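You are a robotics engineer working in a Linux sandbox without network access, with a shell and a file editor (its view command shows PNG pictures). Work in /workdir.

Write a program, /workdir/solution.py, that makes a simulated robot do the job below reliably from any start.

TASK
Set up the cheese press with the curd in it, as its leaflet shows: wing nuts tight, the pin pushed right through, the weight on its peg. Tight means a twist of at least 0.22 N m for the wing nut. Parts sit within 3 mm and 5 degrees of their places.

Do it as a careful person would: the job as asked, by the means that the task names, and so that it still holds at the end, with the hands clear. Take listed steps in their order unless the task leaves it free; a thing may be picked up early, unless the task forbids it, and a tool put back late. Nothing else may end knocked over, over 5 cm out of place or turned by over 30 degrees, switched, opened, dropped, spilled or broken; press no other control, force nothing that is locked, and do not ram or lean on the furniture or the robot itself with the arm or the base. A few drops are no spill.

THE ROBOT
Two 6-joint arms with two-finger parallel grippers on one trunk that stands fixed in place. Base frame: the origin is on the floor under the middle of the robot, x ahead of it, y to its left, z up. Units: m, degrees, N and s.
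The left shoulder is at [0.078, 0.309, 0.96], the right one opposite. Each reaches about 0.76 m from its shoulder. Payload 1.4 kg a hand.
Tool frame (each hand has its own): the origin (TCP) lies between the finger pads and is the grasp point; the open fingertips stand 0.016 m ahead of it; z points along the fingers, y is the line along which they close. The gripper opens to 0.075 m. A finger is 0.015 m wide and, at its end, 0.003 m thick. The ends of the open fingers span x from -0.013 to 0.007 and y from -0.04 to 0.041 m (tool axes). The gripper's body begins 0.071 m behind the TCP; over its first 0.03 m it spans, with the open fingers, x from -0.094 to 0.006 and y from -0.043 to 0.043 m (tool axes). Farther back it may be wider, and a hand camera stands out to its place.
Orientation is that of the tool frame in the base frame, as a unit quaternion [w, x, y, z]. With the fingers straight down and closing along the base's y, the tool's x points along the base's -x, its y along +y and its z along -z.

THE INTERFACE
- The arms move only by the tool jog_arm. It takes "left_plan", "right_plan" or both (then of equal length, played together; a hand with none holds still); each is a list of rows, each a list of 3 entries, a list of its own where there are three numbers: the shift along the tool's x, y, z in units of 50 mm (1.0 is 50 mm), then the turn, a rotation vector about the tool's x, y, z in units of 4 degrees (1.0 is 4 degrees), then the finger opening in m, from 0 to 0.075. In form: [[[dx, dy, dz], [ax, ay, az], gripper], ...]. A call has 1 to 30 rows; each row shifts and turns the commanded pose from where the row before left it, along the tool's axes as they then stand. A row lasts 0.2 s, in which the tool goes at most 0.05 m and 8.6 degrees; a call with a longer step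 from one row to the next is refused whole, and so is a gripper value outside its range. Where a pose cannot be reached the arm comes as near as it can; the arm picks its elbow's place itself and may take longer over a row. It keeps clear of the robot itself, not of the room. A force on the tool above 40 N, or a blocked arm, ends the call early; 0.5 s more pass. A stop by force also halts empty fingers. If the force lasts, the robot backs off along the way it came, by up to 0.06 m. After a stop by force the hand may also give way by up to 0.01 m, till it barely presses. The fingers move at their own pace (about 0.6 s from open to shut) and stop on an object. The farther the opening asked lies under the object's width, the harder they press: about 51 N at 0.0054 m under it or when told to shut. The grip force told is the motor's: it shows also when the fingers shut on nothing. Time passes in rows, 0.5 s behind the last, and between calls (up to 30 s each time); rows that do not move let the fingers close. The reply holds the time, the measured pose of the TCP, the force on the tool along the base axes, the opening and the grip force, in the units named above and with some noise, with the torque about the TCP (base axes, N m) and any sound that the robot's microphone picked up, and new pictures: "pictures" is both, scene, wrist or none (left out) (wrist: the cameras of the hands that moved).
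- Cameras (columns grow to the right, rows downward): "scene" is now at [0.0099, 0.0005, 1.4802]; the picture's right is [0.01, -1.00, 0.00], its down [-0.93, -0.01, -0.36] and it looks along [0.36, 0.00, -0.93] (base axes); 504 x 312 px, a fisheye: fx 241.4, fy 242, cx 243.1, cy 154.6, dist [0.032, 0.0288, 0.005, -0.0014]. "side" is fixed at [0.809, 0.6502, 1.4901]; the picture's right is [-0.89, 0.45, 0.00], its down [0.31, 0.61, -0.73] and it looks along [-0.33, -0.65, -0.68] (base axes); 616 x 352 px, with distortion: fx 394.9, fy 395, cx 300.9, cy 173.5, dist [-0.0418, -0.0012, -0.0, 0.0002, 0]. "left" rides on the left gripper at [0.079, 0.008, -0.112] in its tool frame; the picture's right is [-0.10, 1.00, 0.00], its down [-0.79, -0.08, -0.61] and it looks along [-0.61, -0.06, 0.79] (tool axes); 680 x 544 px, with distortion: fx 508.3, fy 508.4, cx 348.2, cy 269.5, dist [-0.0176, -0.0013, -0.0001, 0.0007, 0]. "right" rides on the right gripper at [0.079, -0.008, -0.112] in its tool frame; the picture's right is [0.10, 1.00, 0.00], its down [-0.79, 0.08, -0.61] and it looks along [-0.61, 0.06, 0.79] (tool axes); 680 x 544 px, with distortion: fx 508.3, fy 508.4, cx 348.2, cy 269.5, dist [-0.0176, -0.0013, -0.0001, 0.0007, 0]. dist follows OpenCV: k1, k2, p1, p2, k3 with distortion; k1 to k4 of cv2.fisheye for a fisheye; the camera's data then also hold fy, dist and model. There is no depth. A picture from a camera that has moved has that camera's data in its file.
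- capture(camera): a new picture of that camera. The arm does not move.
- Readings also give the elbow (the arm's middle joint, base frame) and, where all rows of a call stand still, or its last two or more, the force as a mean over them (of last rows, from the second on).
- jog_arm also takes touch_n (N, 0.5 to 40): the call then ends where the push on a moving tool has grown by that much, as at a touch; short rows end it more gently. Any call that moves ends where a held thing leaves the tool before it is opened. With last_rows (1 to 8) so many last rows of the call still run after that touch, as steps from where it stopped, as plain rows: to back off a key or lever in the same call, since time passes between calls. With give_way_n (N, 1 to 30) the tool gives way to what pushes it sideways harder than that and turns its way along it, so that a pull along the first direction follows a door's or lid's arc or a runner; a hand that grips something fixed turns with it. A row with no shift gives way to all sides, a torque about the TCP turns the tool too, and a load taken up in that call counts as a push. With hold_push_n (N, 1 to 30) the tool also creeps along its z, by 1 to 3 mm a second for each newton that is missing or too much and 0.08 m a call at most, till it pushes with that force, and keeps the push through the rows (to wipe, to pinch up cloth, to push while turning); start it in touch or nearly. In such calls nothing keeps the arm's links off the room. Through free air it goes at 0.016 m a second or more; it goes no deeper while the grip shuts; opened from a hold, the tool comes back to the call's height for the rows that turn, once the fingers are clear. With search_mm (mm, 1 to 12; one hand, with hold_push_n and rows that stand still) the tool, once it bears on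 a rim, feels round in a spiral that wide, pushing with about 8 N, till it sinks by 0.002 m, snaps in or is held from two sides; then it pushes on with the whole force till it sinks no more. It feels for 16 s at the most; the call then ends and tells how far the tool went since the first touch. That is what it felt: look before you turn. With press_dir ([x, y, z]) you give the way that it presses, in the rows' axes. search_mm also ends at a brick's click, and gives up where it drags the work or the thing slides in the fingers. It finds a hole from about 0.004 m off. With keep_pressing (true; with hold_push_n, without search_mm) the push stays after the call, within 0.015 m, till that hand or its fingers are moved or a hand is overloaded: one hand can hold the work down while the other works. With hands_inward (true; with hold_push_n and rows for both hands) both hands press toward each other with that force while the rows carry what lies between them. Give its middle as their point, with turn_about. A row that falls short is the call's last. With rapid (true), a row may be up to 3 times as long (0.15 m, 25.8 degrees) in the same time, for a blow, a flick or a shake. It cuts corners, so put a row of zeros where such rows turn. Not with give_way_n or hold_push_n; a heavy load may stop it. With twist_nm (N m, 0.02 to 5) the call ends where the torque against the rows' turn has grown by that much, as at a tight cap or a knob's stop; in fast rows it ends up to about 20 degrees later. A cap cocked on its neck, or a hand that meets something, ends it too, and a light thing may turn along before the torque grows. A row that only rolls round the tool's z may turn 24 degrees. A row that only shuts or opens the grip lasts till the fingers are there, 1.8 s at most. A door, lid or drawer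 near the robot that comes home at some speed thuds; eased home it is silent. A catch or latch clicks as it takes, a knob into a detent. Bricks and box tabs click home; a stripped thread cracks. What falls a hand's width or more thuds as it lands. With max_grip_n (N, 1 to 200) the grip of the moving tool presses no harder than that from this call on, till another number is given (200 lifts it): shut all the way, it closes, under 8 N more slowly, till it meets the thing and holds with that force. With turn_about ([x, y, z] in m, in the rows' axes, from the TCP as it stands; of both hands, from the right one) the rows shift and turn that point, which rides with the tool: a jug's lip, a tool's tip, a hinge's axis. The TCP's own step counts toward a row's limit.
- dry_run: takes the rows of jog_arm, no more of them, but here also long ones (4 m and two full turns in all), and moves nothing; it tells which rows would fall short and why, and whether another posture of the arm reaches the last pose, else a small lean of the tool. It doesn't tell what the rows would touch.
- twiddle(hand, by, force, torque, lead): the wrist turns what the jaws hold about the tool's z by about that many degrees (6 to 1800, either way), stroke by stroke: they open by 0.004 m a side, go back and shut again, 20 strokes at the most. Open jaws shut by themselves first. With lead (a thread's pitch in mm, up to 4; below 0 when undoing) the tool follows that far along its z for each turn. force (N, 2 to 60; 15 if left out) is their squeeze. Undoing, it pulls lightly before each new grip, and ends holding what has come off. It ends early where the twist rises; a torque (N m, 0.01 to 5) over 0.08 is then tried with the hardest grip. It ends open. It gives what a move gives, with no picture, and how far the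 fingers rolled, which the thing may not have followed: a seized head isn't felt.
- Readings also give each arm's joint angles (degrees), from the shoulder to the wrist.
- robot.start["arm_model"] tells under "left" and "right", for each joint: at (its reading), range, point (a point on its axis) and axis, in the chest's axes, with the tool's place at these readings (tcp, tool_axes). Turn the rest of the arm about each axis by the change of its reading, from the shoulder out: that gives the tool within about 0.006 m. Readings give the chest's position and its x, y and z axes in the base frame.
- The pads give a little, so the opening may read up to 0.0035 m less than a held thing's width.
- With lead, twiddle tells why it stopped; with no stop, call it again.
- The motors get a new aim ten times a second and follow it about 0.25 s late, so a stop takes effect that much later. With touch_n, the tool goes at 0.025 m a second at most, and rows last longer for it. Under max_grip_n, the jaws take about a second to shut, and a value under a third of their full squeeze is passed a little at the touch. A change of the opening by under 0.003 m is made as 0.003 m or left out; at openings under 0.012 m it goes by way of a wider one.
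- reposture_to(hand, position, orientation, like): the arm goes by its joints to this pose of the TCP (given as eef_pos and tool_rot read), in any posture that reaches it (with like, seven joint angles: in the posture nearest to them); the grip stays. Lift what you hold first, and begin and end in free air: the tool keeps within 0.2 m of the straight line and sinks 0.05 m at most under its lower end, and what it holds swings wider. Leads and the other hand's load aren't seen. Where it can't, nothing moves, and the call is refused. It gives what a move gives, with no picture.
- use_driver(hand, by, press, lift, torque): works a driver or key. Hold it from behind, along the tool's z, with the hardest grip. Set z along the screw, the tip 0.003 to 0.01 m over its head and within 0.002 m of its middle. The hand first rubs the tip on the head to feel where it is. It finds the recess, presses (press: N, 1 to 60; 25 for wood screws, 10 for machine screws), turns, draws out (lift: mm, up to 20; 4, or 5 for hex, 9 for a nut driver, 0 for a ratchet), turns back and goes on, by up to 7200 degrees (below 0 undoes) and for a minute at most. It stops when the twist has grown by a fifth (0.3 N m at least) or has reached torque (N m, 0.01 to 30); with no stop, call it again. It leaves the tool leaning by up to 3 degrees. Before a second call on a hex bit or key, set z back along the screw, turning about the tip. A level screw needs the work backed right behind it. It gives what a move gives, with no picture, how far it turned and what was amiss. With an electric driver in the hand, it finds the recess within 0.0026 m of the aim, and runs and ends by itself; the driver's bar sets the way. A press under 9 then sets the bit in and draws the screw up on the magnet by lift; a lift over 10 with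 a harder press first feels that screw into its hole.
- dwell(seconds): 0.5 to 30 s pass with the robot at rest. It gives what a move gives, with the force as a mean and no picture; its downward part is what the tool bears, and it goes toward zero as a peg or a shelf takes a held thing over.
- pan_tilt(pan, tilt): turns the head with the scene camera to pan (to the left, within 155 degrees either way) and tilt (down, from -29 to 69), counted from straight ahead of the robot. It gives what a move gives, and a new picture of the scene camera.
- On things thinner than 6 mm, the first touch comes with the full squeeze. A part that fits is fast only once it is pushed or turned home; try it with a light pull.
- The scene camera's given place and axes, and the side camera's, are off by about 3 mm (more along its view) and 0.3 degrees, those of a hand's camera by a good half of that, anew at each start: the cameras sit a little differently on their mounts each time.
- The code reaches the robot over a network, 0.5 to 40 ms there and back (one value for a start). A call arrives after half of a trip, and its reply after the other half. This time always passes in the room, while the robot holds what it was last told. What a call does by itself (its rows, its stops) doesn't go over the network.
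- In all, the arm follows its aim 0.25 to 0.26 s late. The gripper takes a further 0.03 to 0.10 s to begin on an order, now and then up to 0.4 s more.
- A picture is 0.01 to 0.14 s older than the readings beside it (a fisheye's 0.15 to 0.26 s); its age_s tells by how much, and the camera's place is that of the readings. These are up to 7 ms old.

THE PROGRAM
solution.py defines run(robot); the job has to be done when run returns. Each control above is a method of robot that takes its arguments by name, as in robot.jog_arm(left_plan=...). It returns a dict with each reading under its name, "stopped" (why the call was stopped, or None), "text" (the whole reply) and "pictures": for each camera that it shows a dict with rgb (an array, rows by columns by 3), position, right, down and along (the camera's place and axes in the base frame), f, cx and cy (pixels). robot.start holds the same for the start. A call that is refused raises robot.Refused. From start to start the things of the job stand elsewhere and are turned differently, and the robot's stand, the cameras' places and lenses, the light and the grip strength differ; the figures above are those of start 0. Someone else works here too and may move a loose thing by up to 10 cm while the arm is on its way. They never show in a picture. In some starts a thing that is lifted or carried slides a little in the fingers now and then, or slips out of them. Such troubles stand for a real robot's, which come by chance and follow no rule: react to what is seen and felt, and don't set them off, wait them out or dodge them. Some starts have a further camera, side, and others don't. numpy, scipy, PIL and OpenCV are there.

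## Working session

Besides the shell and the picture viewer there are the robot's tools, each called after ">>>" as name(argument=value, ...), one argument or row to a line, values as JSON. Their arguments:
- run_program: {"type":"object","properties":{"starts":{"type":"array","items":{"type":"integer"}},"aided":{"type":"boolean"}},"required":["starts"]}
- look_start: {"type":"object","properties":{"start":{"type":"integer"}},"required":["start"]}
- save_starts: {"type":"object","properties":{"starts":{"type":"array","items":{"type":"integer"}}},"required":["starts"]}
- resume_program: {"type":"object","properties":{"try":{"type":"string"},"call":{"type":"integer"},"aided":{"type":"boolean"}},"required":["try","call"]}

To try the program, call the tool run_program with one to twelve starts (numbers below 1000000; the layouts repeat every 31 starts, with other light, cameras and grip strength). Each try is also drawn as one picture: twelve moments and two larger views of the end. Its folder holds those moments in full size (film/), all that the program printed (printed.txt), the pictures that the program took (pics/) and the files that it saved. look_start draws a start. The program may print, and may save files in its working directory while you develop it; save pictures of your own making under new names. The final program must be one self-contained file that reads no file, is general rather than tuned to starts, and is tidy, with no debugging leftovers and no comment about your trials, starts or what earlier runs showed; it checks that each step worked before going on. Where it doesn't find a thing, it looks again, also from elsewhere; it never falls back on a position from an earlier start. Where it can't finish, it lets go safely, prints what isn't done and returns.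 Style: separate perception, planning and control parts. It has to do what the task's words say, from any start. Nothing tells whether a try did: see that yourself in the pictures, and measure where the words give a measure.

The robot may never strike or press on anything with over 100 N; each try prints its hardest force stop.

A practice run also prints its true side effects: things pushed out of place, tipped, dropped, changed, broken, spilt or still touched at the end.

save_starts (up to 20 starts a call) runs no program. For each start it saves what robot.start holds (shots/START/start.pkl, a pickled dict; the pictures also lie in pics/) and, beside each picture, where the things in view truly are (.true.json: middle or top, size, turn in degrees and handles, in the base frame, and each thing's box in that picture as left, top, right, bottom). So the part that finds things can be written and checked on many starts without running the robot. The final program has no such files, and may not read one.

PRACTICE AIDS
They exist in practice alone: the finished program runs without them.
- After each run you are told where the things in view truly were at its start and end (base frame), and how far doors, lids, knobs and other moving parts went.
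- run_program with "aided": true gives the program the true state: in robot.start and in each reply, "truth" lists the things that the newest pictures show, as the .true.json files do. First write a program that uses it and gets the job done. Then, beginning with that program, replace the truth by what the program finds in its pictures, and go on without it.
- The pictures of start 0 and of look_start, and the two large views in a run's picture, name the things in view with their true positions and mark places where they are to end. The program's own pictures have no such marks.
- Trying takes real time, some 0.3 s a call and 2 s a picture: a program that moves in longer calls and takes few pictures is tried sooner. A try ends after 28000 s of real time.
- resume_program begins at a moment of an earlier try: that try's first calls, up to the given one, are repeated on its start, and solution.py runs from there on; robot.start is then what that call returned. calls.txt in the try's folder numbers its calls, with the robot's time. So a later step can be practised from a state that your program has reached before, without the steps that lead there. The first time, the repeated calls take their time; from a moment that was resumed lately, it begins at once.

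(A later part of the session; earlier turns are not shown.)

```bash
cd /workdir
python3 - <<'E'
p='src/50_space.py'; s=open(p).read()
old=s[s.index("class Space:"):s.index("    def arm_room(")]
new='''class Space:
    """The room as one arm has to keep clear of it.

    The table and the things that are seen from close by may be come nearer to: gaps to them count
    threefold. The other arm may be given further postures that it is going to take.
    """

    FAR = 0.04

    def __init__(self, scene, hand, postures, without=(), close=(), later=()):
        self.scene, self.limb, self.nearer = scene, postures[hand].limb, 3 if close else 1
        self.chain = self.limb.chain
        other = postures[other_than(hand)]
        joints = np.array([other.joints(), *later])
        self.other_balls = other.limb.chain.balls(joints)[0].reshape(-1, 3)
        self.bodies = [(*body, 1) for tool in other.limb.chain.tool(joints) for body in hand_bodies(tool, other.gap)]
        self.bodies += [(t.shape, t.pose(postures), self.nearer if t in close or t.kind in FLAT else 1)
                        for t in scene.things if t.parent != hand and t not in without]

    def distance(self, points):
        """How far the points are from everything, up to FAR."""
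        flat = points.reshape(-1, 3)
        gaps = np.minimum(self.scene.room_distance(flat, self.nearer), self.FAR)
        low, high = flat.min(axis=0) - self.FAR, flat.max(axis=0) + self.FAR
        for shape, pose, factor in self.bodies:
            corners, far = carry(pose, shape.corners), self.FAR / factor
            first, last = corners.min(axis=0), corners.max(axis=0)
            if np.all(first < high) and np.all(last > low):
                near = np.flatnonzero(np.all((flat > first - far) & (flat < last + far), axis=1))
                gaps[near] = np.minimum(gaps[near], factor * shape.distance(carry(inverse(pose), flat[near])))
        return gaps.reshape(points.shape[:-1])

'''
s=s.replace(old,new)
s=s.replace("self.other_balls[0]).min(","self.other_balls).min(")
old=s[s.index("    def room(self"):s.index("    def sweep(")]
new='''    def room(self, joints, probes):
        """The least gap at each posture; probes are points of the hand and its load in the tool frame."""
        batches = np.array_split(joints, 1 + len(joints) * len(probes) // 60000)
        return np.concatenate([np.minimum(self.distance(carry(self.chain.tool(batch), probes)).min(axis=-1),
                                          self.arm_room(batch)) for batch in batches]) if len(joints) else np.zeros(0)

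'''
s=s.replace(old,new)
old=s[s.index("def hand_probes("):s.index("def effort(")]
new='''def hand_probes(gap, load=None):
    """Points on the hand, and on the thing that it holds, in the tool frame."""
    (palm, _), *fingers = hand_bodies(np.eye(4), gap)
    points = [thinned(palm.sparse, 0.022)] + [carry(pose, shape.sparse) for shape, pose in fingers]
    points += [carry(pose, shape.edges[shape.edges[:, 0, 2] > -0.015, 0]) for shape, pose in fingers]
    return np.vstack(points + ([carry(load.local(), load.shape.sparse)] if load else []))


'''
s=s.replace(old,new)
s=s.replace('''def aimed_postures(limb, targets, distances, rng, pixel_ray=(0, -0.2, 1)):''','''def aimed_postures(limb, targets, distances, rng):''')
s=s.replace('''    offsets = mount[:3, 3] + distances[:, None] * (mount[:3, :3] @ unit(pixel_ray))''','''    rays = unit(rng.uniform([-0.15, -0.4, 1], [0.15, -0.1, 1], (count, 3)))
    offsets = mount[:3, 3] + distances[:, None] * spin(mount, rays)''')
s+='''

def viewpoints(space, lens, points, screens, eyes, rng, distances=(0.22, 0.33)):
    """Postures that show the points past the screens, the best first; they look across the eyes' way."""
    middle, count = points.mean(axis=0), 2500
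    joints = aimed_postures(space.limb, np.tile(middle, (count, 1)), rng.uniform(*distances, count), rng)[:500]
    quality, ways = sight(space.limb, lens, joints, points)
    places = (space.chain.tool(joints) @ space.limb.camera.local())[:, :3, 3]
    merit = np.clip(4 * ways[:, 0, 2], 0, 1) / norm(places - middle) ** 0.7
    for eye in eyes:
        merit *= np.minimum(np.sin(angle_between(places - middle, eye - middle)), 0.93) + 0.05
    best = np.argsort(-merit * quality.mean(axis=1))[:150]
    best = best[space.room(joints[best], hand_probes(WIDE_OPEN)) > 0.03][:40]
    shown = [np.mean(quality[i] * in_sight(points, places[i], screens, 2 * MM)) for i in best]
    return joints[best[np.argsort(-merit[best] * np.square(shown))]]
'''
open(p,'w').write(s)
p='src/26_scene.py'; s=open(p).read()
s=s.replace('''    def room_distance(self, points):
        """How far the points are from the table, the wall and the leaflets."""
        top = np.maximum(points[..., 2] - TABLE_TOP, self.table.near - 0.01 - points[..., 0])
''','''    def room_distance(self, points, nearer=1):
        """How far the points are from the wall, the leaflets and, so many times over, the table."""
        top = np.maximum(nearer * (points[..., 2] - TABLE_TOP), self.table.near - 0.01 - points[..., 0])
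''')
open(p,'w').write(s)
p='src/00_head.py'; s=open(p).read()
s=s.replace('''class Trouble(Exception):
    """A step did not work out."""
''','''class Trouble(Exception):
    """A step did not work out."""


def other_than(hand):
    return HANDS[hand == "left"]
''')
open(p,'w').write(s)
E
cat > src/52_moves.py <<'E'


class Pinch:
    """A way to take a part, in millimetres: where, along which line the fingers close, how wide it
    is there, and how far the fingertips pass that place. The hand may come from any side of that
    line. A skewed pinch comes turned about the part's length, and rolls the part straight."""

    def __init__(self, point, closing, width, bite, cost=0, margin=9, skew=0, exact=True):
        self.point, self.width, self.cost, self.exact = np.array(point) * MM, width * MM, cost, exact
        self.opening = min(WIDE_OPEN, (width + 2 * margin) * MM)
        self.closing = unit(closing)
        first = unit(np.cross(closing, X if abs(closing[2]) else Z))
        ways = rotation(self.closing * np.arange(0, 360, 15)[:, None] * DEG) @ first
        axes = np.array([np.c_[np.cross(y, z), y, z] for y in both(self.closing) for z in ways])
        self.holds = pose_of(axes, self.point + axes[..., 2] * (bite * MM - FINGERTIP))
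        self.takes = turn(X * skew * DEG, self.point) @ self.holds


def skewed(point, closing, width, bite):
    return [Pinch(point, closing, width, bite, 3 + abs(skew) / 10, 9, skew, False) for skew in (-38, -20, 20, 38)]


PINCHES = {
    "base": [Pinch((0, 0, 85), Y, 8, 12, margin=12)],
    "dish": [Pinch((48.7, 0, 13), X, 3, 6, margin=6)],
    "mould": [Pinch((0, 0, 38), Y, 67, 10), Pinch((31.7, 0, 44), X, 4, 8, 4)],
    "curd": [Pinch((0, 0, 32), Y, 54, 5), Pinch((0, 0, 20), Y, 54, 8, 4, exact=False)],
    "follower": [Pinch((0, 0, 21), Y, 28, 6), Pinch((0, 0, 7), Y, 58, 4, 4, 7, exact=False)],
    "pillar": [Pinch((0, 0, 72), Y, 26, 9), Pinch((0, 0, 55), Y, 26, 8, 1, 6)],
    "bridge": [Pinch((x, 0, 10), Y, 38, 6, abs(x + 5) / 30) for x in (-45, -5, 25)]
    + [Pinch((PIVOT[0], 0, 48), Y, 31, 10, 1), Pinch((10, 0, 8), Z, 16, 8, 2, exact=False)]
    + [Pinch((PIVOT[0], y, 48), X, 22, 8, 2) for y in both(11.5)],
    "nut": [Pinch((0, 0, 7), rotation(Z * yaw * DEG) @ Y, 17, 4.5, abs(yaw) / 20) for yaw in (-25, 0, 25)]
    + [Pinch((0, 0, 13), X, 37, 5, 4, exact=False), Pinch((0, 0, 5.5), Z, 11, 5, 3, 6, exact=False)],
    "plunger": [Pinch((0, 0, 51), Y, 22, 6.5), Pinch((0, 0, 51), Y, 22, 5, 1.5, 5)],
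    "lever": [Pinch((x, 0, 13), Y, 14, 8, abs(x - 10) / 40) for x in (-30, 10, 50)]
    + [Pinch((x, 0, 11), Z, 22, 4.5, 2, exact=False) for x in (-40, 0, 40)]
    + [Pinch((LEVER_PEG, 0, 31), X, 8, 6, 4, exact=False)]
    + skewed((0, 0, 14), Y, 14, 5) + skewed((0, 0, 11), Z, 22, 2),
    "pin": [Pinch((0, 0, 10), Y, 16, 5.5), Pinch((0, 0, 10), X, 18.6, 5.5, 0.5)],
    "weight": [Pinch((0, 0, 16), Y, 44, 9), Pinch((0, 0, 16), Y, 44, 8, 1.5, 5)],
}
SQUEEZE = {"base": 20, "mould": 13, "curd": 4, "weight": 45}
BURDEN = {"weight": 3.2, "curd": 0.9, "dish": 1, "bridge": 1, "mould": 0.6, "lever": 0.5}
BACK = 0.045


class Seat:
    """Where a part belongs on another, in millimetres. It enters its fit this deep before it sits,
    coming from the way; a drop is the height from which it may be let go."""

    def __init__(self, kind, host, place, depth, foci=((0, 0, 0),), way=Z, drops=(0,)):
        self.kind, self.host, self.way, self.depth = kind, host, way, depth * MM
        self.pose = pose_of(rotation(align(Z, way)), np.array(place) * MM)
        self.foci, self.drops = np.array(foci) * MM, np.array(drops) * MM
        self.turns = symmetries("dish" if kind in ROUND + ("nut", "pin") else kind)
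        self.thing = None


def seats():
    """The leaflet's steps in their order."""
    bridge = DECK + 92
    return [Seat("dish", "base", (PRESS_AXIS, 0, DECK), 7, np.c_[STUDS - (PRESS_AXIS, 0), np.zeros(4)]),
            Seat("mould", "dish", (0, 0, 3), 5, [(x, y, 0) for x, y in grid(both(24), both(24))]),
            Seat("curd", "mould", (0, 0, 4), 48, [(x, y, 0) for x, y in grid(both(20), both(20))], drops=(22, 26, 30)),
            Seat("follower", "mould", (0, 0, 44), 8, [(x, y, 0) for x, y in grid(both(20), both(20))]),
            *[Seat("pillar", "base", (x, 0, DECK), ROD_TOP - DECK) for x in RODS],
            Seat("bridge", "base", (PRESS_AXIS, 0, bridge), ROD_TOP - bridge, [(x, 0, 0) for x in both(ROD_SPAN)]),
            *[Seat("nut", "base", (x, 0, bridge + 16), ROD_TOP - bridge - 16) for x in RODS],
            Seat("plunger", "bridge", (0, 0, -19), 35),
            Seat("lever", "bridge", (PIVOT[0] - LEVER_HOLE[0], 0, PIVOT[1] - LEVER_HOLE[1]), 22, [(LEVER_HOLE[0], 0, 0)]),
            Seat("pin", "bridge", (PIVOT[0], -15.5, PIVOT[1]), 37, [(0, 0, -37)], way=-Y),
            Seat("weight", "lever", (LEVER_PEG, 0, 22), 16)]


def tool_costs(space, stations, gap):
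    """How awkward each run of tool poses is; infinite where it is out of reach or blocked.

    The first two poses of a run are checked for room, with the fingers this far apart.
    """
    costs = np.full(stations.shape[:-3], np.inf)
    index = np.nonzero(stations[..., 0, 2, 2] < 0.15)
    joints = space.chain.solve(stations[index])
    spare = space.chain.spare(joints).min(axis=1)
    radius = norm((stations[index][:, 0, :3, 3] - space.chain.foot)[:, :2])
    keep = (spare > 3 * DEG) & (radius > 0.2) & (np.abs(joints[:, 0, 0]) < 85 * DEG)
    index, joints, spare = tuple(i[keep] for i in index), joints[keep], spare[keep]
    room = space.room(joints[:, 0], hand_probes(gap))
    room[room > 3 * MM] = np.minimum(room[room > 3 * MM], space.room(joints[room > 3 * MM, 1], hand_probes(gap)))
    tilt = angle_between(stations[index][:, 0, :3, 2], -Z)
    costs[index] = (np.interp(spare / DEG, [3, 10, 25], [4, 1, 0]) + (tilt / (50 * DEG)) ** 2
                    + ((joints[:, 0, 4] - 90 * DEG) / (45 * DEG)) ** 2 + (joints[:, 0, 5] / (140 * DEG)) ** 2
                    + np.where(room > 3 * MM, np.interp(room / MM, [3, 7, 15], [5, 2, 0]), np.inf))
    return costs


def pick_costs(space, poses, takes, opening):
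    """A table by take and by pose of the part."""
    tools = poses @ takes[:, None]
    return tool_costs(space, np.stack([tools, tools @ shift(-Z * BACK), shift(Z * BACK) @ tools], axis=2), opening)


def place_costs(space, goals, holds, width, stroke):
    """A table by hold and by goal; the part comes in over the stroke."""
    tools = goals @ holds[:, None]
    stations = np.stack([tools, shift(stroke) @ tools, tools @ shift(-Z * 0.035)], axis=2)
    return tool_costs(space, stations, min(WIDE_OPEN, width + 0.01))


class Goal:
    """The poses in which a part may be put down, what each costs, and the stroke that leads there."""

    def __init__(self, poses, stroke, costs=0, exact=False):
        self.poses, self.stroke, self.costs, self.exact = poses, stroke, costs, exact

    def table(self, space, holds, width):
        return place_costs(space, self.poses, holds, width, self.stroke) + self.costs


def goal_of(seat, host_pose):
    way = spin(host_pose, seat.way)
    poses = shift(way * seat.drops[:, None])[:, None] @ host_pose @ seat.pose @ seat.turns
    return Goal(poses.reshape(-1, 4, 4), way * (seat.depth + 0.015 - seat.drops[0]),
                np.repeat(seat.drops / 0.008, len(seat.turns)), exact=True)


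class Take:
    """A hand's pinch on a part: the tool's pose in the part's axes as it comes, and as it holds."""

    def __init__(self, cost, hand=None, pinch=None, take=None, hold=None):
        self.cost, self.hand, self.pinch, self.take, self.hold = cost, hand, pinch, take, hold


class Mover:
    """Chooses the hand and the pinch that bring a part to a goal, by way of the table if need be."""

    def __init__(self, scene, postures, thing):
        self.scene, self.postures, self.thing, self.kind = scene, postures, thing, thing.kind
        self.turns, self.placings = symmetries(thing.kind), {}

    def placing(self, hand, pinch, goal):
        """The cost of the best way to the goal for each hold."""
        if (hand, pinch, goal) not in self.placings:
            space = Space(self.scene, hand, self.postures, [self.thing], self.scene.press())
            costs = goal.table(space, pinch.holds, pinch.width).min(axis=1)
            if self.kind == "nut" and goal.exact:
                costs += np.where(pinch.holds[:, 2, 2] < -0.95, 8 * (1 + pinch.holds[:, 2, 2]) ** 0.5, np.inf)
            self.placings[hand, pinch, goal] = costs
        return self.placings[hand, pinch, goal]

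    def take(self, pose, goal, hands=HANDS):
        """The best take of the part at a pose that brings it to the goal."""
        best, stand_in = Take(np.inf), Thing(self.kind, pose, FREE)
        for hand in hands:
            space = Space(self.scene, hand, self.postures, [self.thing], [stand_in])
            space.bodies.append((stand_in.shape, pose, space.nearer))
            if norm((stand_in.middle() - space.chain.foot)[:2]) > 0.72 + stand_in.shape.reach:
                continue
            for pinch in PINCHES[self.kind]:
                if pinch.cost >= best.cost or goal.exact and not pinch.exact:
                    continue
                placing = pinch.cost + self.placing(hand, pinch, goal)
                worth = np.flatnonzero(placing < best.cost)
                costs = pick_costs(space, pose @ self.turns, pinch.takes[worth], pinch.opening) + placing[worth, None]
                if costs.size and costs.min() < best.cost:
                    row, column = np.unravel_index(np.argmin(costs), costs.shape)
                    best = Take(costs.min(), hand, pinch, *(self.turns[column] @ tools[worth[row]]
                                                            for tools in (pinch.takes, pinch.holds)))
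        return best

    def stages(self, count, keep_clear=()):
        """Goals on free and level places, within easy reach."""
        scene, shape, rng = self.scene, self.thing.shape, self.scene.rng
        space, found = Space(scene, "left", self.postures, [self.thing, *scene.all("board")]), []
        space.bodies += [(*body, 1) for body in keep_clear]
        rests = [resting(self.kind, down) for down in RESTS[self.kind][:1 + (self.kind in ("plunger", "pillar"))]]
        for place in rng.permutation(scene.cells(0.02)):
            reach = min(norm(place - limb.chain.foot[:2]) for limb in scene.limbs.values())
            pose = shift([*place, scene.ground(place[None])[0]]) @ turn(Z * rng.uniform(0, 2 * np.pi))
            pose = pose @ rests[rng.integers(len(rests))]
            points = carry(pose, shape.sparse)
            rim = (points[:, None, :2] + grid(*[both(0.012)] * 2)).reshape(-1, 2)
            if 0.27 < reach < 0.47 and rim[:, 0].min() > scene.table.near + 0.03 and np.ptp(scene.ground(rim)) == 0:
                points[:, 2] = np.maximum(points[:, 2], TABLE_TOP + 0.03)
                if space.distance(points).min() > 0.029 and scene.ground(rim)[0] < TABLE_TOP + 0.02:
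                    found.append(Goal(pose @ self.turns[::3 if self.kind in ROUND else 1], Z * 0.03))
            if len(found) == count:
                break
        return found

    def plan(self, goal):
        """The first take, and the stage to which it goes if it cannot go straight to the goal."""
        pose = self.thing.pose()
        best, cost = (self.take(pose, goal), None), np.inf
        if best[0].cost < 11:
            return best
        cost = best[0].cost
        for number, stage in enumerate(self.stages(40)):
            if number > 8 and cost < 25:
                break
            first = self.take(pose, stage)
            total = first.cost + 3 + (min(self.take(stage.poses[0], goal).cost, 40) if first.cost < cost else 0)
            if total < cost:
                best, cost = (first, stage), total
        if not best[0].hand:
            raise Trouble(f"no hand can take the {self.kind}")
        return best


def rod_tops(base):
    return carry(base, np.array([(x, 0, ROD_TOP) for x in RODS]) * MM)


class Drag:
    """Pulls at a rod that bring the base to where the hands can turn the nuts."""

    GYRATION = 0.13

    def __init__(self, scene, base):
        self.scene, self.base = scene, base
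        rim = base.shape.edges[:, 0]
        self.rim = thinned(rim[rim[:, 2] < MM], 0.015) + Z * 0.006
        self.feet = np.array([limb.chain.foot[:2] for limb in scene.limbs.values()])

    def costs(self, poses):
        """How poorly the base stands at each pose: its rods out of reach, its weight near the edge."""
        reach = norm(rod_tops(poses)[..., None, :2] - self.feet).min(axis=-1)
        loads = carry(poses, np.array([(0, 0, 0), (0.06, 0, 0), (PRESS_AXIS * MM - 0.02, 0, 0)]))[..., 0].min(axis=-1)
        return (np.sum(np.maximum(reach - 0.42, 0) ** 2, axis=-1) / 0.03 ** 2
                + (np.maximum(self.scene.table.near + 0.06 - loads, 0) / 0.012) ** 2)

    def gaps(self, poses, things):
        points = carry(poses, self.rim)
        gaps = [t.shape.distance(carry(inverse(t.pose()), points + Z * up)) for t in things for up in (0, 0.014)]
        return np.min(gaps + [self.scene.room_distance(points + Z * 0.03)], axis=(0, -1))

    def pulls(self, pose, things):
        """For both rods and many directions: rod, shift and the base's pose after each step of the pull."""
        rods, angles = grid(np.array(RODS) * MM, np.arange(0, 360, 12) * DEG).T
        ways, poses = np.c_[np.cos(angles), np.sin(angles), 0 * rods], np.tile(pose, (len(rods), 1, 1))
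        least, step, found = min(0.008, self.gaps(pose, things) - 0.5 * MM), 0.01, []
        for count in range(1, 25):
            arms = np.cross(Z, poses[:, :3, 0] * rods[:, None])
            swing = np.sum(arms * ways, axis=1) * step / (self.GYRATION ** 2 + rods ** 2)
            poses = shift(ways * step - arms * swing[:, None]) @ turn(Z * swing[:, None], poses[:, :3, 3]) @ poses
            free = (self.gaps(poses, things) > least) & (poses[:, 0, 3] > self.scene.table.near + 0.04)
            rods, ways, poses = rods[free], ways[free], poses[free]
            found += [(rod, way * step * count, after) for rod, way, after in zip(rods, ways, poses) if count > 1]
            if not free.any():
                break
        return found

    def plan(self, things):
        """Pulls worth making, the best first, looking one pull ahead."""
        now, pulls = self.costs(self.base.pose()), self.pulls(self.base.pose(), things)
        if now < 1 or not pulls:
            return []
        costs = self.costs(np.array([after for *_, after in pulls])) + [3 * norm(way) for _, way, _ in pulls]
        if costs.min() > 1.5:
            for i in {*np.argsort(costs)[:6], *self.scene.rng.permutation(len(pulls))[:14]}:
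                ahead = [after for *_, after in self.pulls(pulls[i][2], things)] + [pulls[i][2]]
                costs[i] = min(costs[i], self.costs(np.array(ahead)).min() + 1 + 0.02 * costs[i])
        return [pulls[i] for i in np.argsort(costs)[:30] if costs[i] < now - 0.5]
E
python3 - <<'E'
p='/workdir/src/26_scene.py'; s=open(p).read()
s=s.replace('''    def loose(self):
        """The things that no hand holds."""
        return [thing for thing in self.things if thing.parent not in HANDS]
''','''    def loose(self):
        """The things that lie about: not in a hand and not in the press."""
        return [thing for thing in self.things if thing.parent is None and thing.kind != "base"]

    def press(self):
        return [thing for thing in self.things if isinstance(thing.parent, Thing) or thing.kind == "base"]
''')
open(p,'w').write(s)
E
./build.sh; cd tmp; cat > q7.py <<'E'
"""offline planning of a whole job from found poses"""
from sv import *
import time
PARK=np.array([-22,4,98,75,90,0])*DEG
def plan(s):
    start,sc,views=found(s); del views
    post={h:Posture(l,PARK,np.zeros(6),WIDE_OPEN) for h,l in sc.limbs.items()}
    base=sc.all('base')[0]; d=Drag(sc,base); t0=time.process_time(); out=[]
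    for i in range(4):
        P=d.plan([t for t in sc.loose() if t.pose()[2,3]<0.775 or t.kind!='pillar'])
        if not P: break
        out.append('drag %.1f rod%d %s'%(d.costs(base.pose()),P[0][0]>0,np.round(P[0][1][:2]/MM))); base.assume(P[0][2],LEVEL)
    B=base.pose(); print(s,'near %.2f'%sc.table.near,out,'cost %.1f'%d.costs(B),np.round(B[:2,3],2),round(np.arctan2(B[1,0],B[0,0])/DEG),norm(rod_tops(B)[:,None,:2]-d.feet).min(1),'%.0fs'%(time.process_time()-t0)); out=[]
    if len(sys.argv)>1 and sys.argv[1]=='-d': return
    for seat in seats():
        t0=time.process_time(); ts=[t for t in sc.loose() if t.kind==seat.kind]; host=sc.all(seat.host)[0]; t=ts[0]; g=goal_of(seat,host.pose()); txt=seat.kind
        for k in range(3):
            try: tk,st=Mover(sc,post,t).plan(g)
            except Trouble: txt+=' FAIL'; break
            txt+=' %s%d:%.0f'%(tk.hand[0],PINCHES[t.kind].index(tk.pinch),tk.cost)
            if not st: break
            t.assume(st.poses[0],FREE); txt+='>'
        t.assume(seat.pose,FREE,host); dt=time.process_time()-t0; out.append(txt+(' (%.0fs)'%dt if dt>2.5 else ''))
    print('    ',', '.join(out),flush=True)
for s in sys.argv[1:]:
    if s!='-d': plan(int(s))
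E
export OMP_NUM_THREADS=1 OPENBLAS_NUM_THREADS=1; (timeout 500 python3 q7.py 4 6 8 9 12 14 15 18 20 26 28 29 > o1 2>&1 &  timeout 500 python3 q7.py 0 1 2 3 5 7 11 16 19 21 27 30 > o2 2>&1; wait); cat o1 o2
```

```text
/workdir/dev/lib.py:1517: RuntimeWarning: invalid value encountered in sqrt
  costs += np.where(pinch.holds[:, 2, 2] < -0.95, 8 * (1 + pinch.holds[:, 2, 2]) ** 0.5, np.inf)
4 near 0.25 ['drag 53.1 rod1 [-50.  87.]', 'drag 22.8 rod0 [-134. -149.]'] cost 0.0 [ 0.35 -0.  ] 129 [0.42 0.37] 4s
     dish l0:2, mould l0:2, curd l0:4, follower l0:2, pillar l0:1, pillar l0:0, bridge r1:3, nut r1:5, nut r1:7, plunger l0:1, lever r1:7, pin r1:4> r1:4> r1:4> (6s), weight r0:1
6 near 0.33 ['drag 63.9 rod0 [-154.  112.]', 'drag 2.8 rod0 [ 4. 40.]'] cost 1.5 [0.43 0.13] -34 [0.28 0.45] 11s
     dish FAIL, mould l0:2, curd l0:4, follower l0:4, pillar l0:0, pillar l0:1, bridge r5:3, nut r3:4> l1:4, nut r3:5> l1:13, plunger l0:0, lever r0:9> r1:1> r1:1>, pin FAIL, weight r0:2
8 near 0.30 ['drag 48.5 rod0 [-162.  118.]'] cost 0.3 [0.41 0.04] -115 [0.42 0.44] 0s
     dish FAIL, mould l0:2, curd l0:4, follower l0:2, pillar l0:1, pillar l0:1, bridge r5:3> r3:3, nut r3:9> l2:11, nut r1:5, plunger l0:2, lever FAIL, pin r0:8, weight r0:0
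9 near 0.33 ['drag 40.6 rod0 [-127.   27.]', 'drag 6.3 rod1 [-22. -67.]'] cost 1.2 [ 0.44 -0.15] -12 [0.31 0.45] 4s
     dish FAIL, mould l0:1, curd l0:5, follower l0:5, pillar l0:1, pillar l0:4, bridge r6:3, nut r1:5, nut r3:5> r1:6, plunger r0:1, lever FAIL, pin FAIL, weight r0:1
12 near 0.29 ['drag 43.3 rod0 [-141. -156.]', 'drag 1.5 rod1 [ -5. -50.]'] cost 0.2 [ 0.41 -0.14] 11 [0.26 0.43] 4s
     dish l0:3, mould l0:2, curd l0:4, follower l0:5, pillar l0:1, pillar l0:4, bridge r3:2> r5:9, nut r1:4, nut r1:5, plunger l0:4, lever r0:6, pin FAIL, weight r0:1
14 near 0.30 ['drag 14.1 rod1 [-65.  47.]'] cost 1.3 [0.41 0.09] 1 [0.31 0.45] 3s
     dish l0:5, mould l0:1, curd l0:4, follower l0:2, pillar l1:6, pillar l0:1, bridge r1:3> l3:2, nut r1:6, nut r1:4> l1:6, plunger l0:0, lever r9:9> r1:0> r6:13> (4s), pin FAIL, weight r0:0> l0:1
15 near 0.25 ['drag 17.4 rod0 [-110.   49.]'] cost 0.0 [0.37 0.06] -133 [0.42 0.39] 0s
     dish l0:2, mould l0:1, curd l0:4, follower l0:2, pillar l0:1, pillar l0:1, bridge r3:3, nut l3:8> l1:5, nut FAIL (4s), plunger l0:1, lever r1:6, pin r1:5> r1:5, weight r0:0
18 near 0.30 ['drag 17.9 rod1 [-130.    0.]'] cost 0.0 [ 0.42 -0.22] 26 [0.25 0.42] 0s
     dish l0:3> l0:2> l0:2> (10s), mould l0:3, curd l0:5, follower r0:4, pillar r0:0, pillar r0:1, bridge r3:2, nut r1:4, nut r1:9> r1:5, plunger l0:4, lever FAIL, pin r1:4, weight r0:1
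20 near 0.34 ['drag 3.8 rod0 [-70.   0.]'] cost 0.0 [ 0.43 -0.08] -68 [0.42 0.43] 0s
     dish l0:2, mould l0:2, curd l0:4, follower l0:4, pillar l0:1, pillar FAIL (6s), bridge r5:2, nut r1:6, nut r1:5, plunger r0:3, lever FAIL, pin r1:4> r1:4> r1:4> (5s), weight r0:0
26 near 0.25 ['drag 2.8 rod0 [-46. -20.]'] cost 0.0 [ 0.41 -0.19] -91 [0.42 0.35] 0s
     dish l0:6, mould l0:2, curd l0:5, follower r0:3, pillar r0:1, pillar r0:1, bridge r5:2, nut r1:5, nut FAIL, plunger r0:2, lever FAIL, pin r1:5> l1:9, weight r0:0
28 near 0.30 ['drag 54.2 rod0 [-196.  -42.]'] cost 0.0 [ 0.39 -0.01] 113 [0.42 0.41] 0s
     dish l0:6, mould l0:2, curd l0:4, follower l0:3, pillar l0:2, pillar l0:1, bridge r1:4, nut r1:5, nut r1:6, plunger l0:1, lever FAIL, pin r1:4> r1:4> r1:4> (5s), weight r0:1
29 near 0.33 ['drag 45.7 rod0 [-164.   73.]', 'drag 9.0 rod1 [ 37. -16.]', 'drag 5.5 rod0 [-55.  24.]'] cost 0.5 [ 0.4  -0.06] -100 [0.43 0.38] 6s
     dish l0:9, mould l0:1, curd l0:4, follower l0:3, pillar l0:3, pillar l0:4, bridge r3:9, nut r0:13, nut r2:10, plunger l0:6, lever FAIL, pin FAIL, weight r0:0
/workdir/dev/lib.py:1517: RuntimeWarning: invalid value encountered in sqrt
  costs += np.where(pinch.holds[:, 2, 2] < -0.95, 8 * (1 + pinch.holds[:, 2, 2]) ** 0.5, np.inf)
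0 near 0.31 ['drag 4.1 rod0 [-68. -15.]'] cost 0.0 [ 0.43 -0.14] -67 [0.42 0.4 ] 0s
     dish l0:3, mould l0:2, curd l0:5, follower l0:5, pillar l0:1, pillar l1:4, bridge r0:6, nut r1:5, nut r1:5, plunger FAIL, lever r8:8> r1:1, pin r1:4> r1:4> r1:4> (4s), weight r0:0
1 near 0.33 ['drag 62.0 rod0 [-240.    0.]', 'drag 3.2 rod1 [-46. -20.]'] cost 0.0 [ 0.41 -0.05] -70 [0.39 0.42] 3s
     dish FAIL, mould l0:1, curd l0:4, follower l0:3, pillar l0:0, pillar l0:2, bridge r0:7, nut r1:9, nut r1:5, plunger l0:1, lever r1:4, pin r1:4> r1:4> r1:4> (5s), weight r0:0
2 near 0.25 ['drag 16.4 rod1 [-110.   49.]'] cost 0.0 [0.37 0.07] 11 [0.31 0.42] 0s
     dish l0:2, mould l0:1, curd l0:3, follower l0:2, pillar l0:0, pillar l0:1, bridge r1:4, nut r1:5, nut l3:8> l1:5, plunger l0:1, lever r8:8> r1:3, pin r1:9, weight r0:3
3 near 0.29 ['drag 18.3 rod1 [-110.   49.]'] cost 0.1 [0.4  0.08] 32 [0.37 0.43] 0s
     dish FAIL, mould l0:2, curd l0:4, follower l0:2, pillar l0:0, pillar l1:5, bridge r3:3, nut r1:5, nut r1:4> l1:8, plunger l0:1, lever r6:10> r1:3 (3s), pin r1:6, weight r0:6
5 near 0.30 ['drag 25.2 rod0 [-160.    0.]'] cost 0.0 [ 0.41 -0.05] -90 [0.42 0.41] 0s
     dish FAIL, mould l0:1, curd l0:4, follower l0:3, pillar l0:1, pillar l0:1, bridge r6:3, nut r1:10, nut r1:5, plunger l0:1, lever r0:10, pin r1:12, weight r0:0
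7 near 0.29 ['drag 25.6 rod1 [-137.  -61.]'] cost 0.0 [ 0.41 -0.19] 10 [0.25 0.42] 0s
     dish l0:6, mould l0:2, curd l0:5, follower l0:2> r0:2, pillar r0:1, pillar l0:5, bridge r1:3, nut r1:4, nut FAIL (3s), plunger l0:4, lever r8:10> r6:10> r1:2, pin r1:5, weight r0:1
11 near 0.30 ['drag 1.3 rod1 [-24.  18.]'] cost 0.0 [0.4  0.08] -102 [0.38 0.42] 0s
     dish FAIL, mould l0:2, curd l0:4, follower l0:2, pillar l0:0, pillar l0:1, bridge FAIL, nut l3:8> l1:5, nut r1:6, plunger l0:5, lever r2:8, pin r1:7, weight r0:1
16 near 0.30 ['drag 4.3 rod1 [-70.   0.]'] cost 0.0 [ 0.39 -0.04] 119 [0.42 0.42] 0s
     dish l0:6, mould l0:2, curd l0:4, follower l0:3, pillar l0:2, pillar l0:1, bridge r6:3, nut r1:5, nut r1:9, plunger FAIL, lever r9:6> r2:5, pin r1:4> r1:4> r1:4> (6s), weight r0:1
19 near 0.30 ['drag 21.5 rod0 [-90.   0.]'] cost 2.8 [0.4  0.05] -140 [0.47 0.42] 7s
     dish l0:2, mould l0:3, curd l0:4, follower l0:2, pillar l0:1, pillar l1:10, bridge r5:3> r3:4, nut r3:9> l1:6, nut r1:5, plunger l0:1, lever FAIL, pin r1:5, weight r0:1
21 near 0.25 ['drag 14.2 rod1 [-89.  65.]'] cost 0.0 [0.38 0.08] 12 [0.32 0.42] 0s
     dish l0:2, mould l0:1, curd l0:3, follower l0:2, pillar l0:0, pillar l1:8, bridge r3:3, nut r1:5, nut r0:13, plunger l0:0, lever FAIL (5s), pin r1:9, weight r0:1
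27 near 0.25 ['drag 39.1 rod1 [-166.  -35.]'] cost 0.7 [ 0.36 -0.2 ] -162 [0.44 0.26] 0s
     dish l0:6, mould l0:2, curd l0:5, follower l0:9, pillar r0:2, pillar r0:3, bridge r1:2, nut r1:5, nut r1:4, plunger l0:4, lever r9:12> r1:1, pin r1:5, weight r0:0> l0:2
30 near 0.30 ['drag 2.4 rod1 [-46.  20.]'] cost 0.0 [ 0.39 -0.02] 106 [0.4  0.42] 0s
     dish l0:6, mould l0:2, curd l0:4, follower l0:3, pillar l0:2, pillar l0:3, bridge r6:2, nut r1:5, nut r1:9, plunger l0:1, lever r9:8> r1:4, pin r1:4> r1:4> r1:4> (5s), weight r0:1
```

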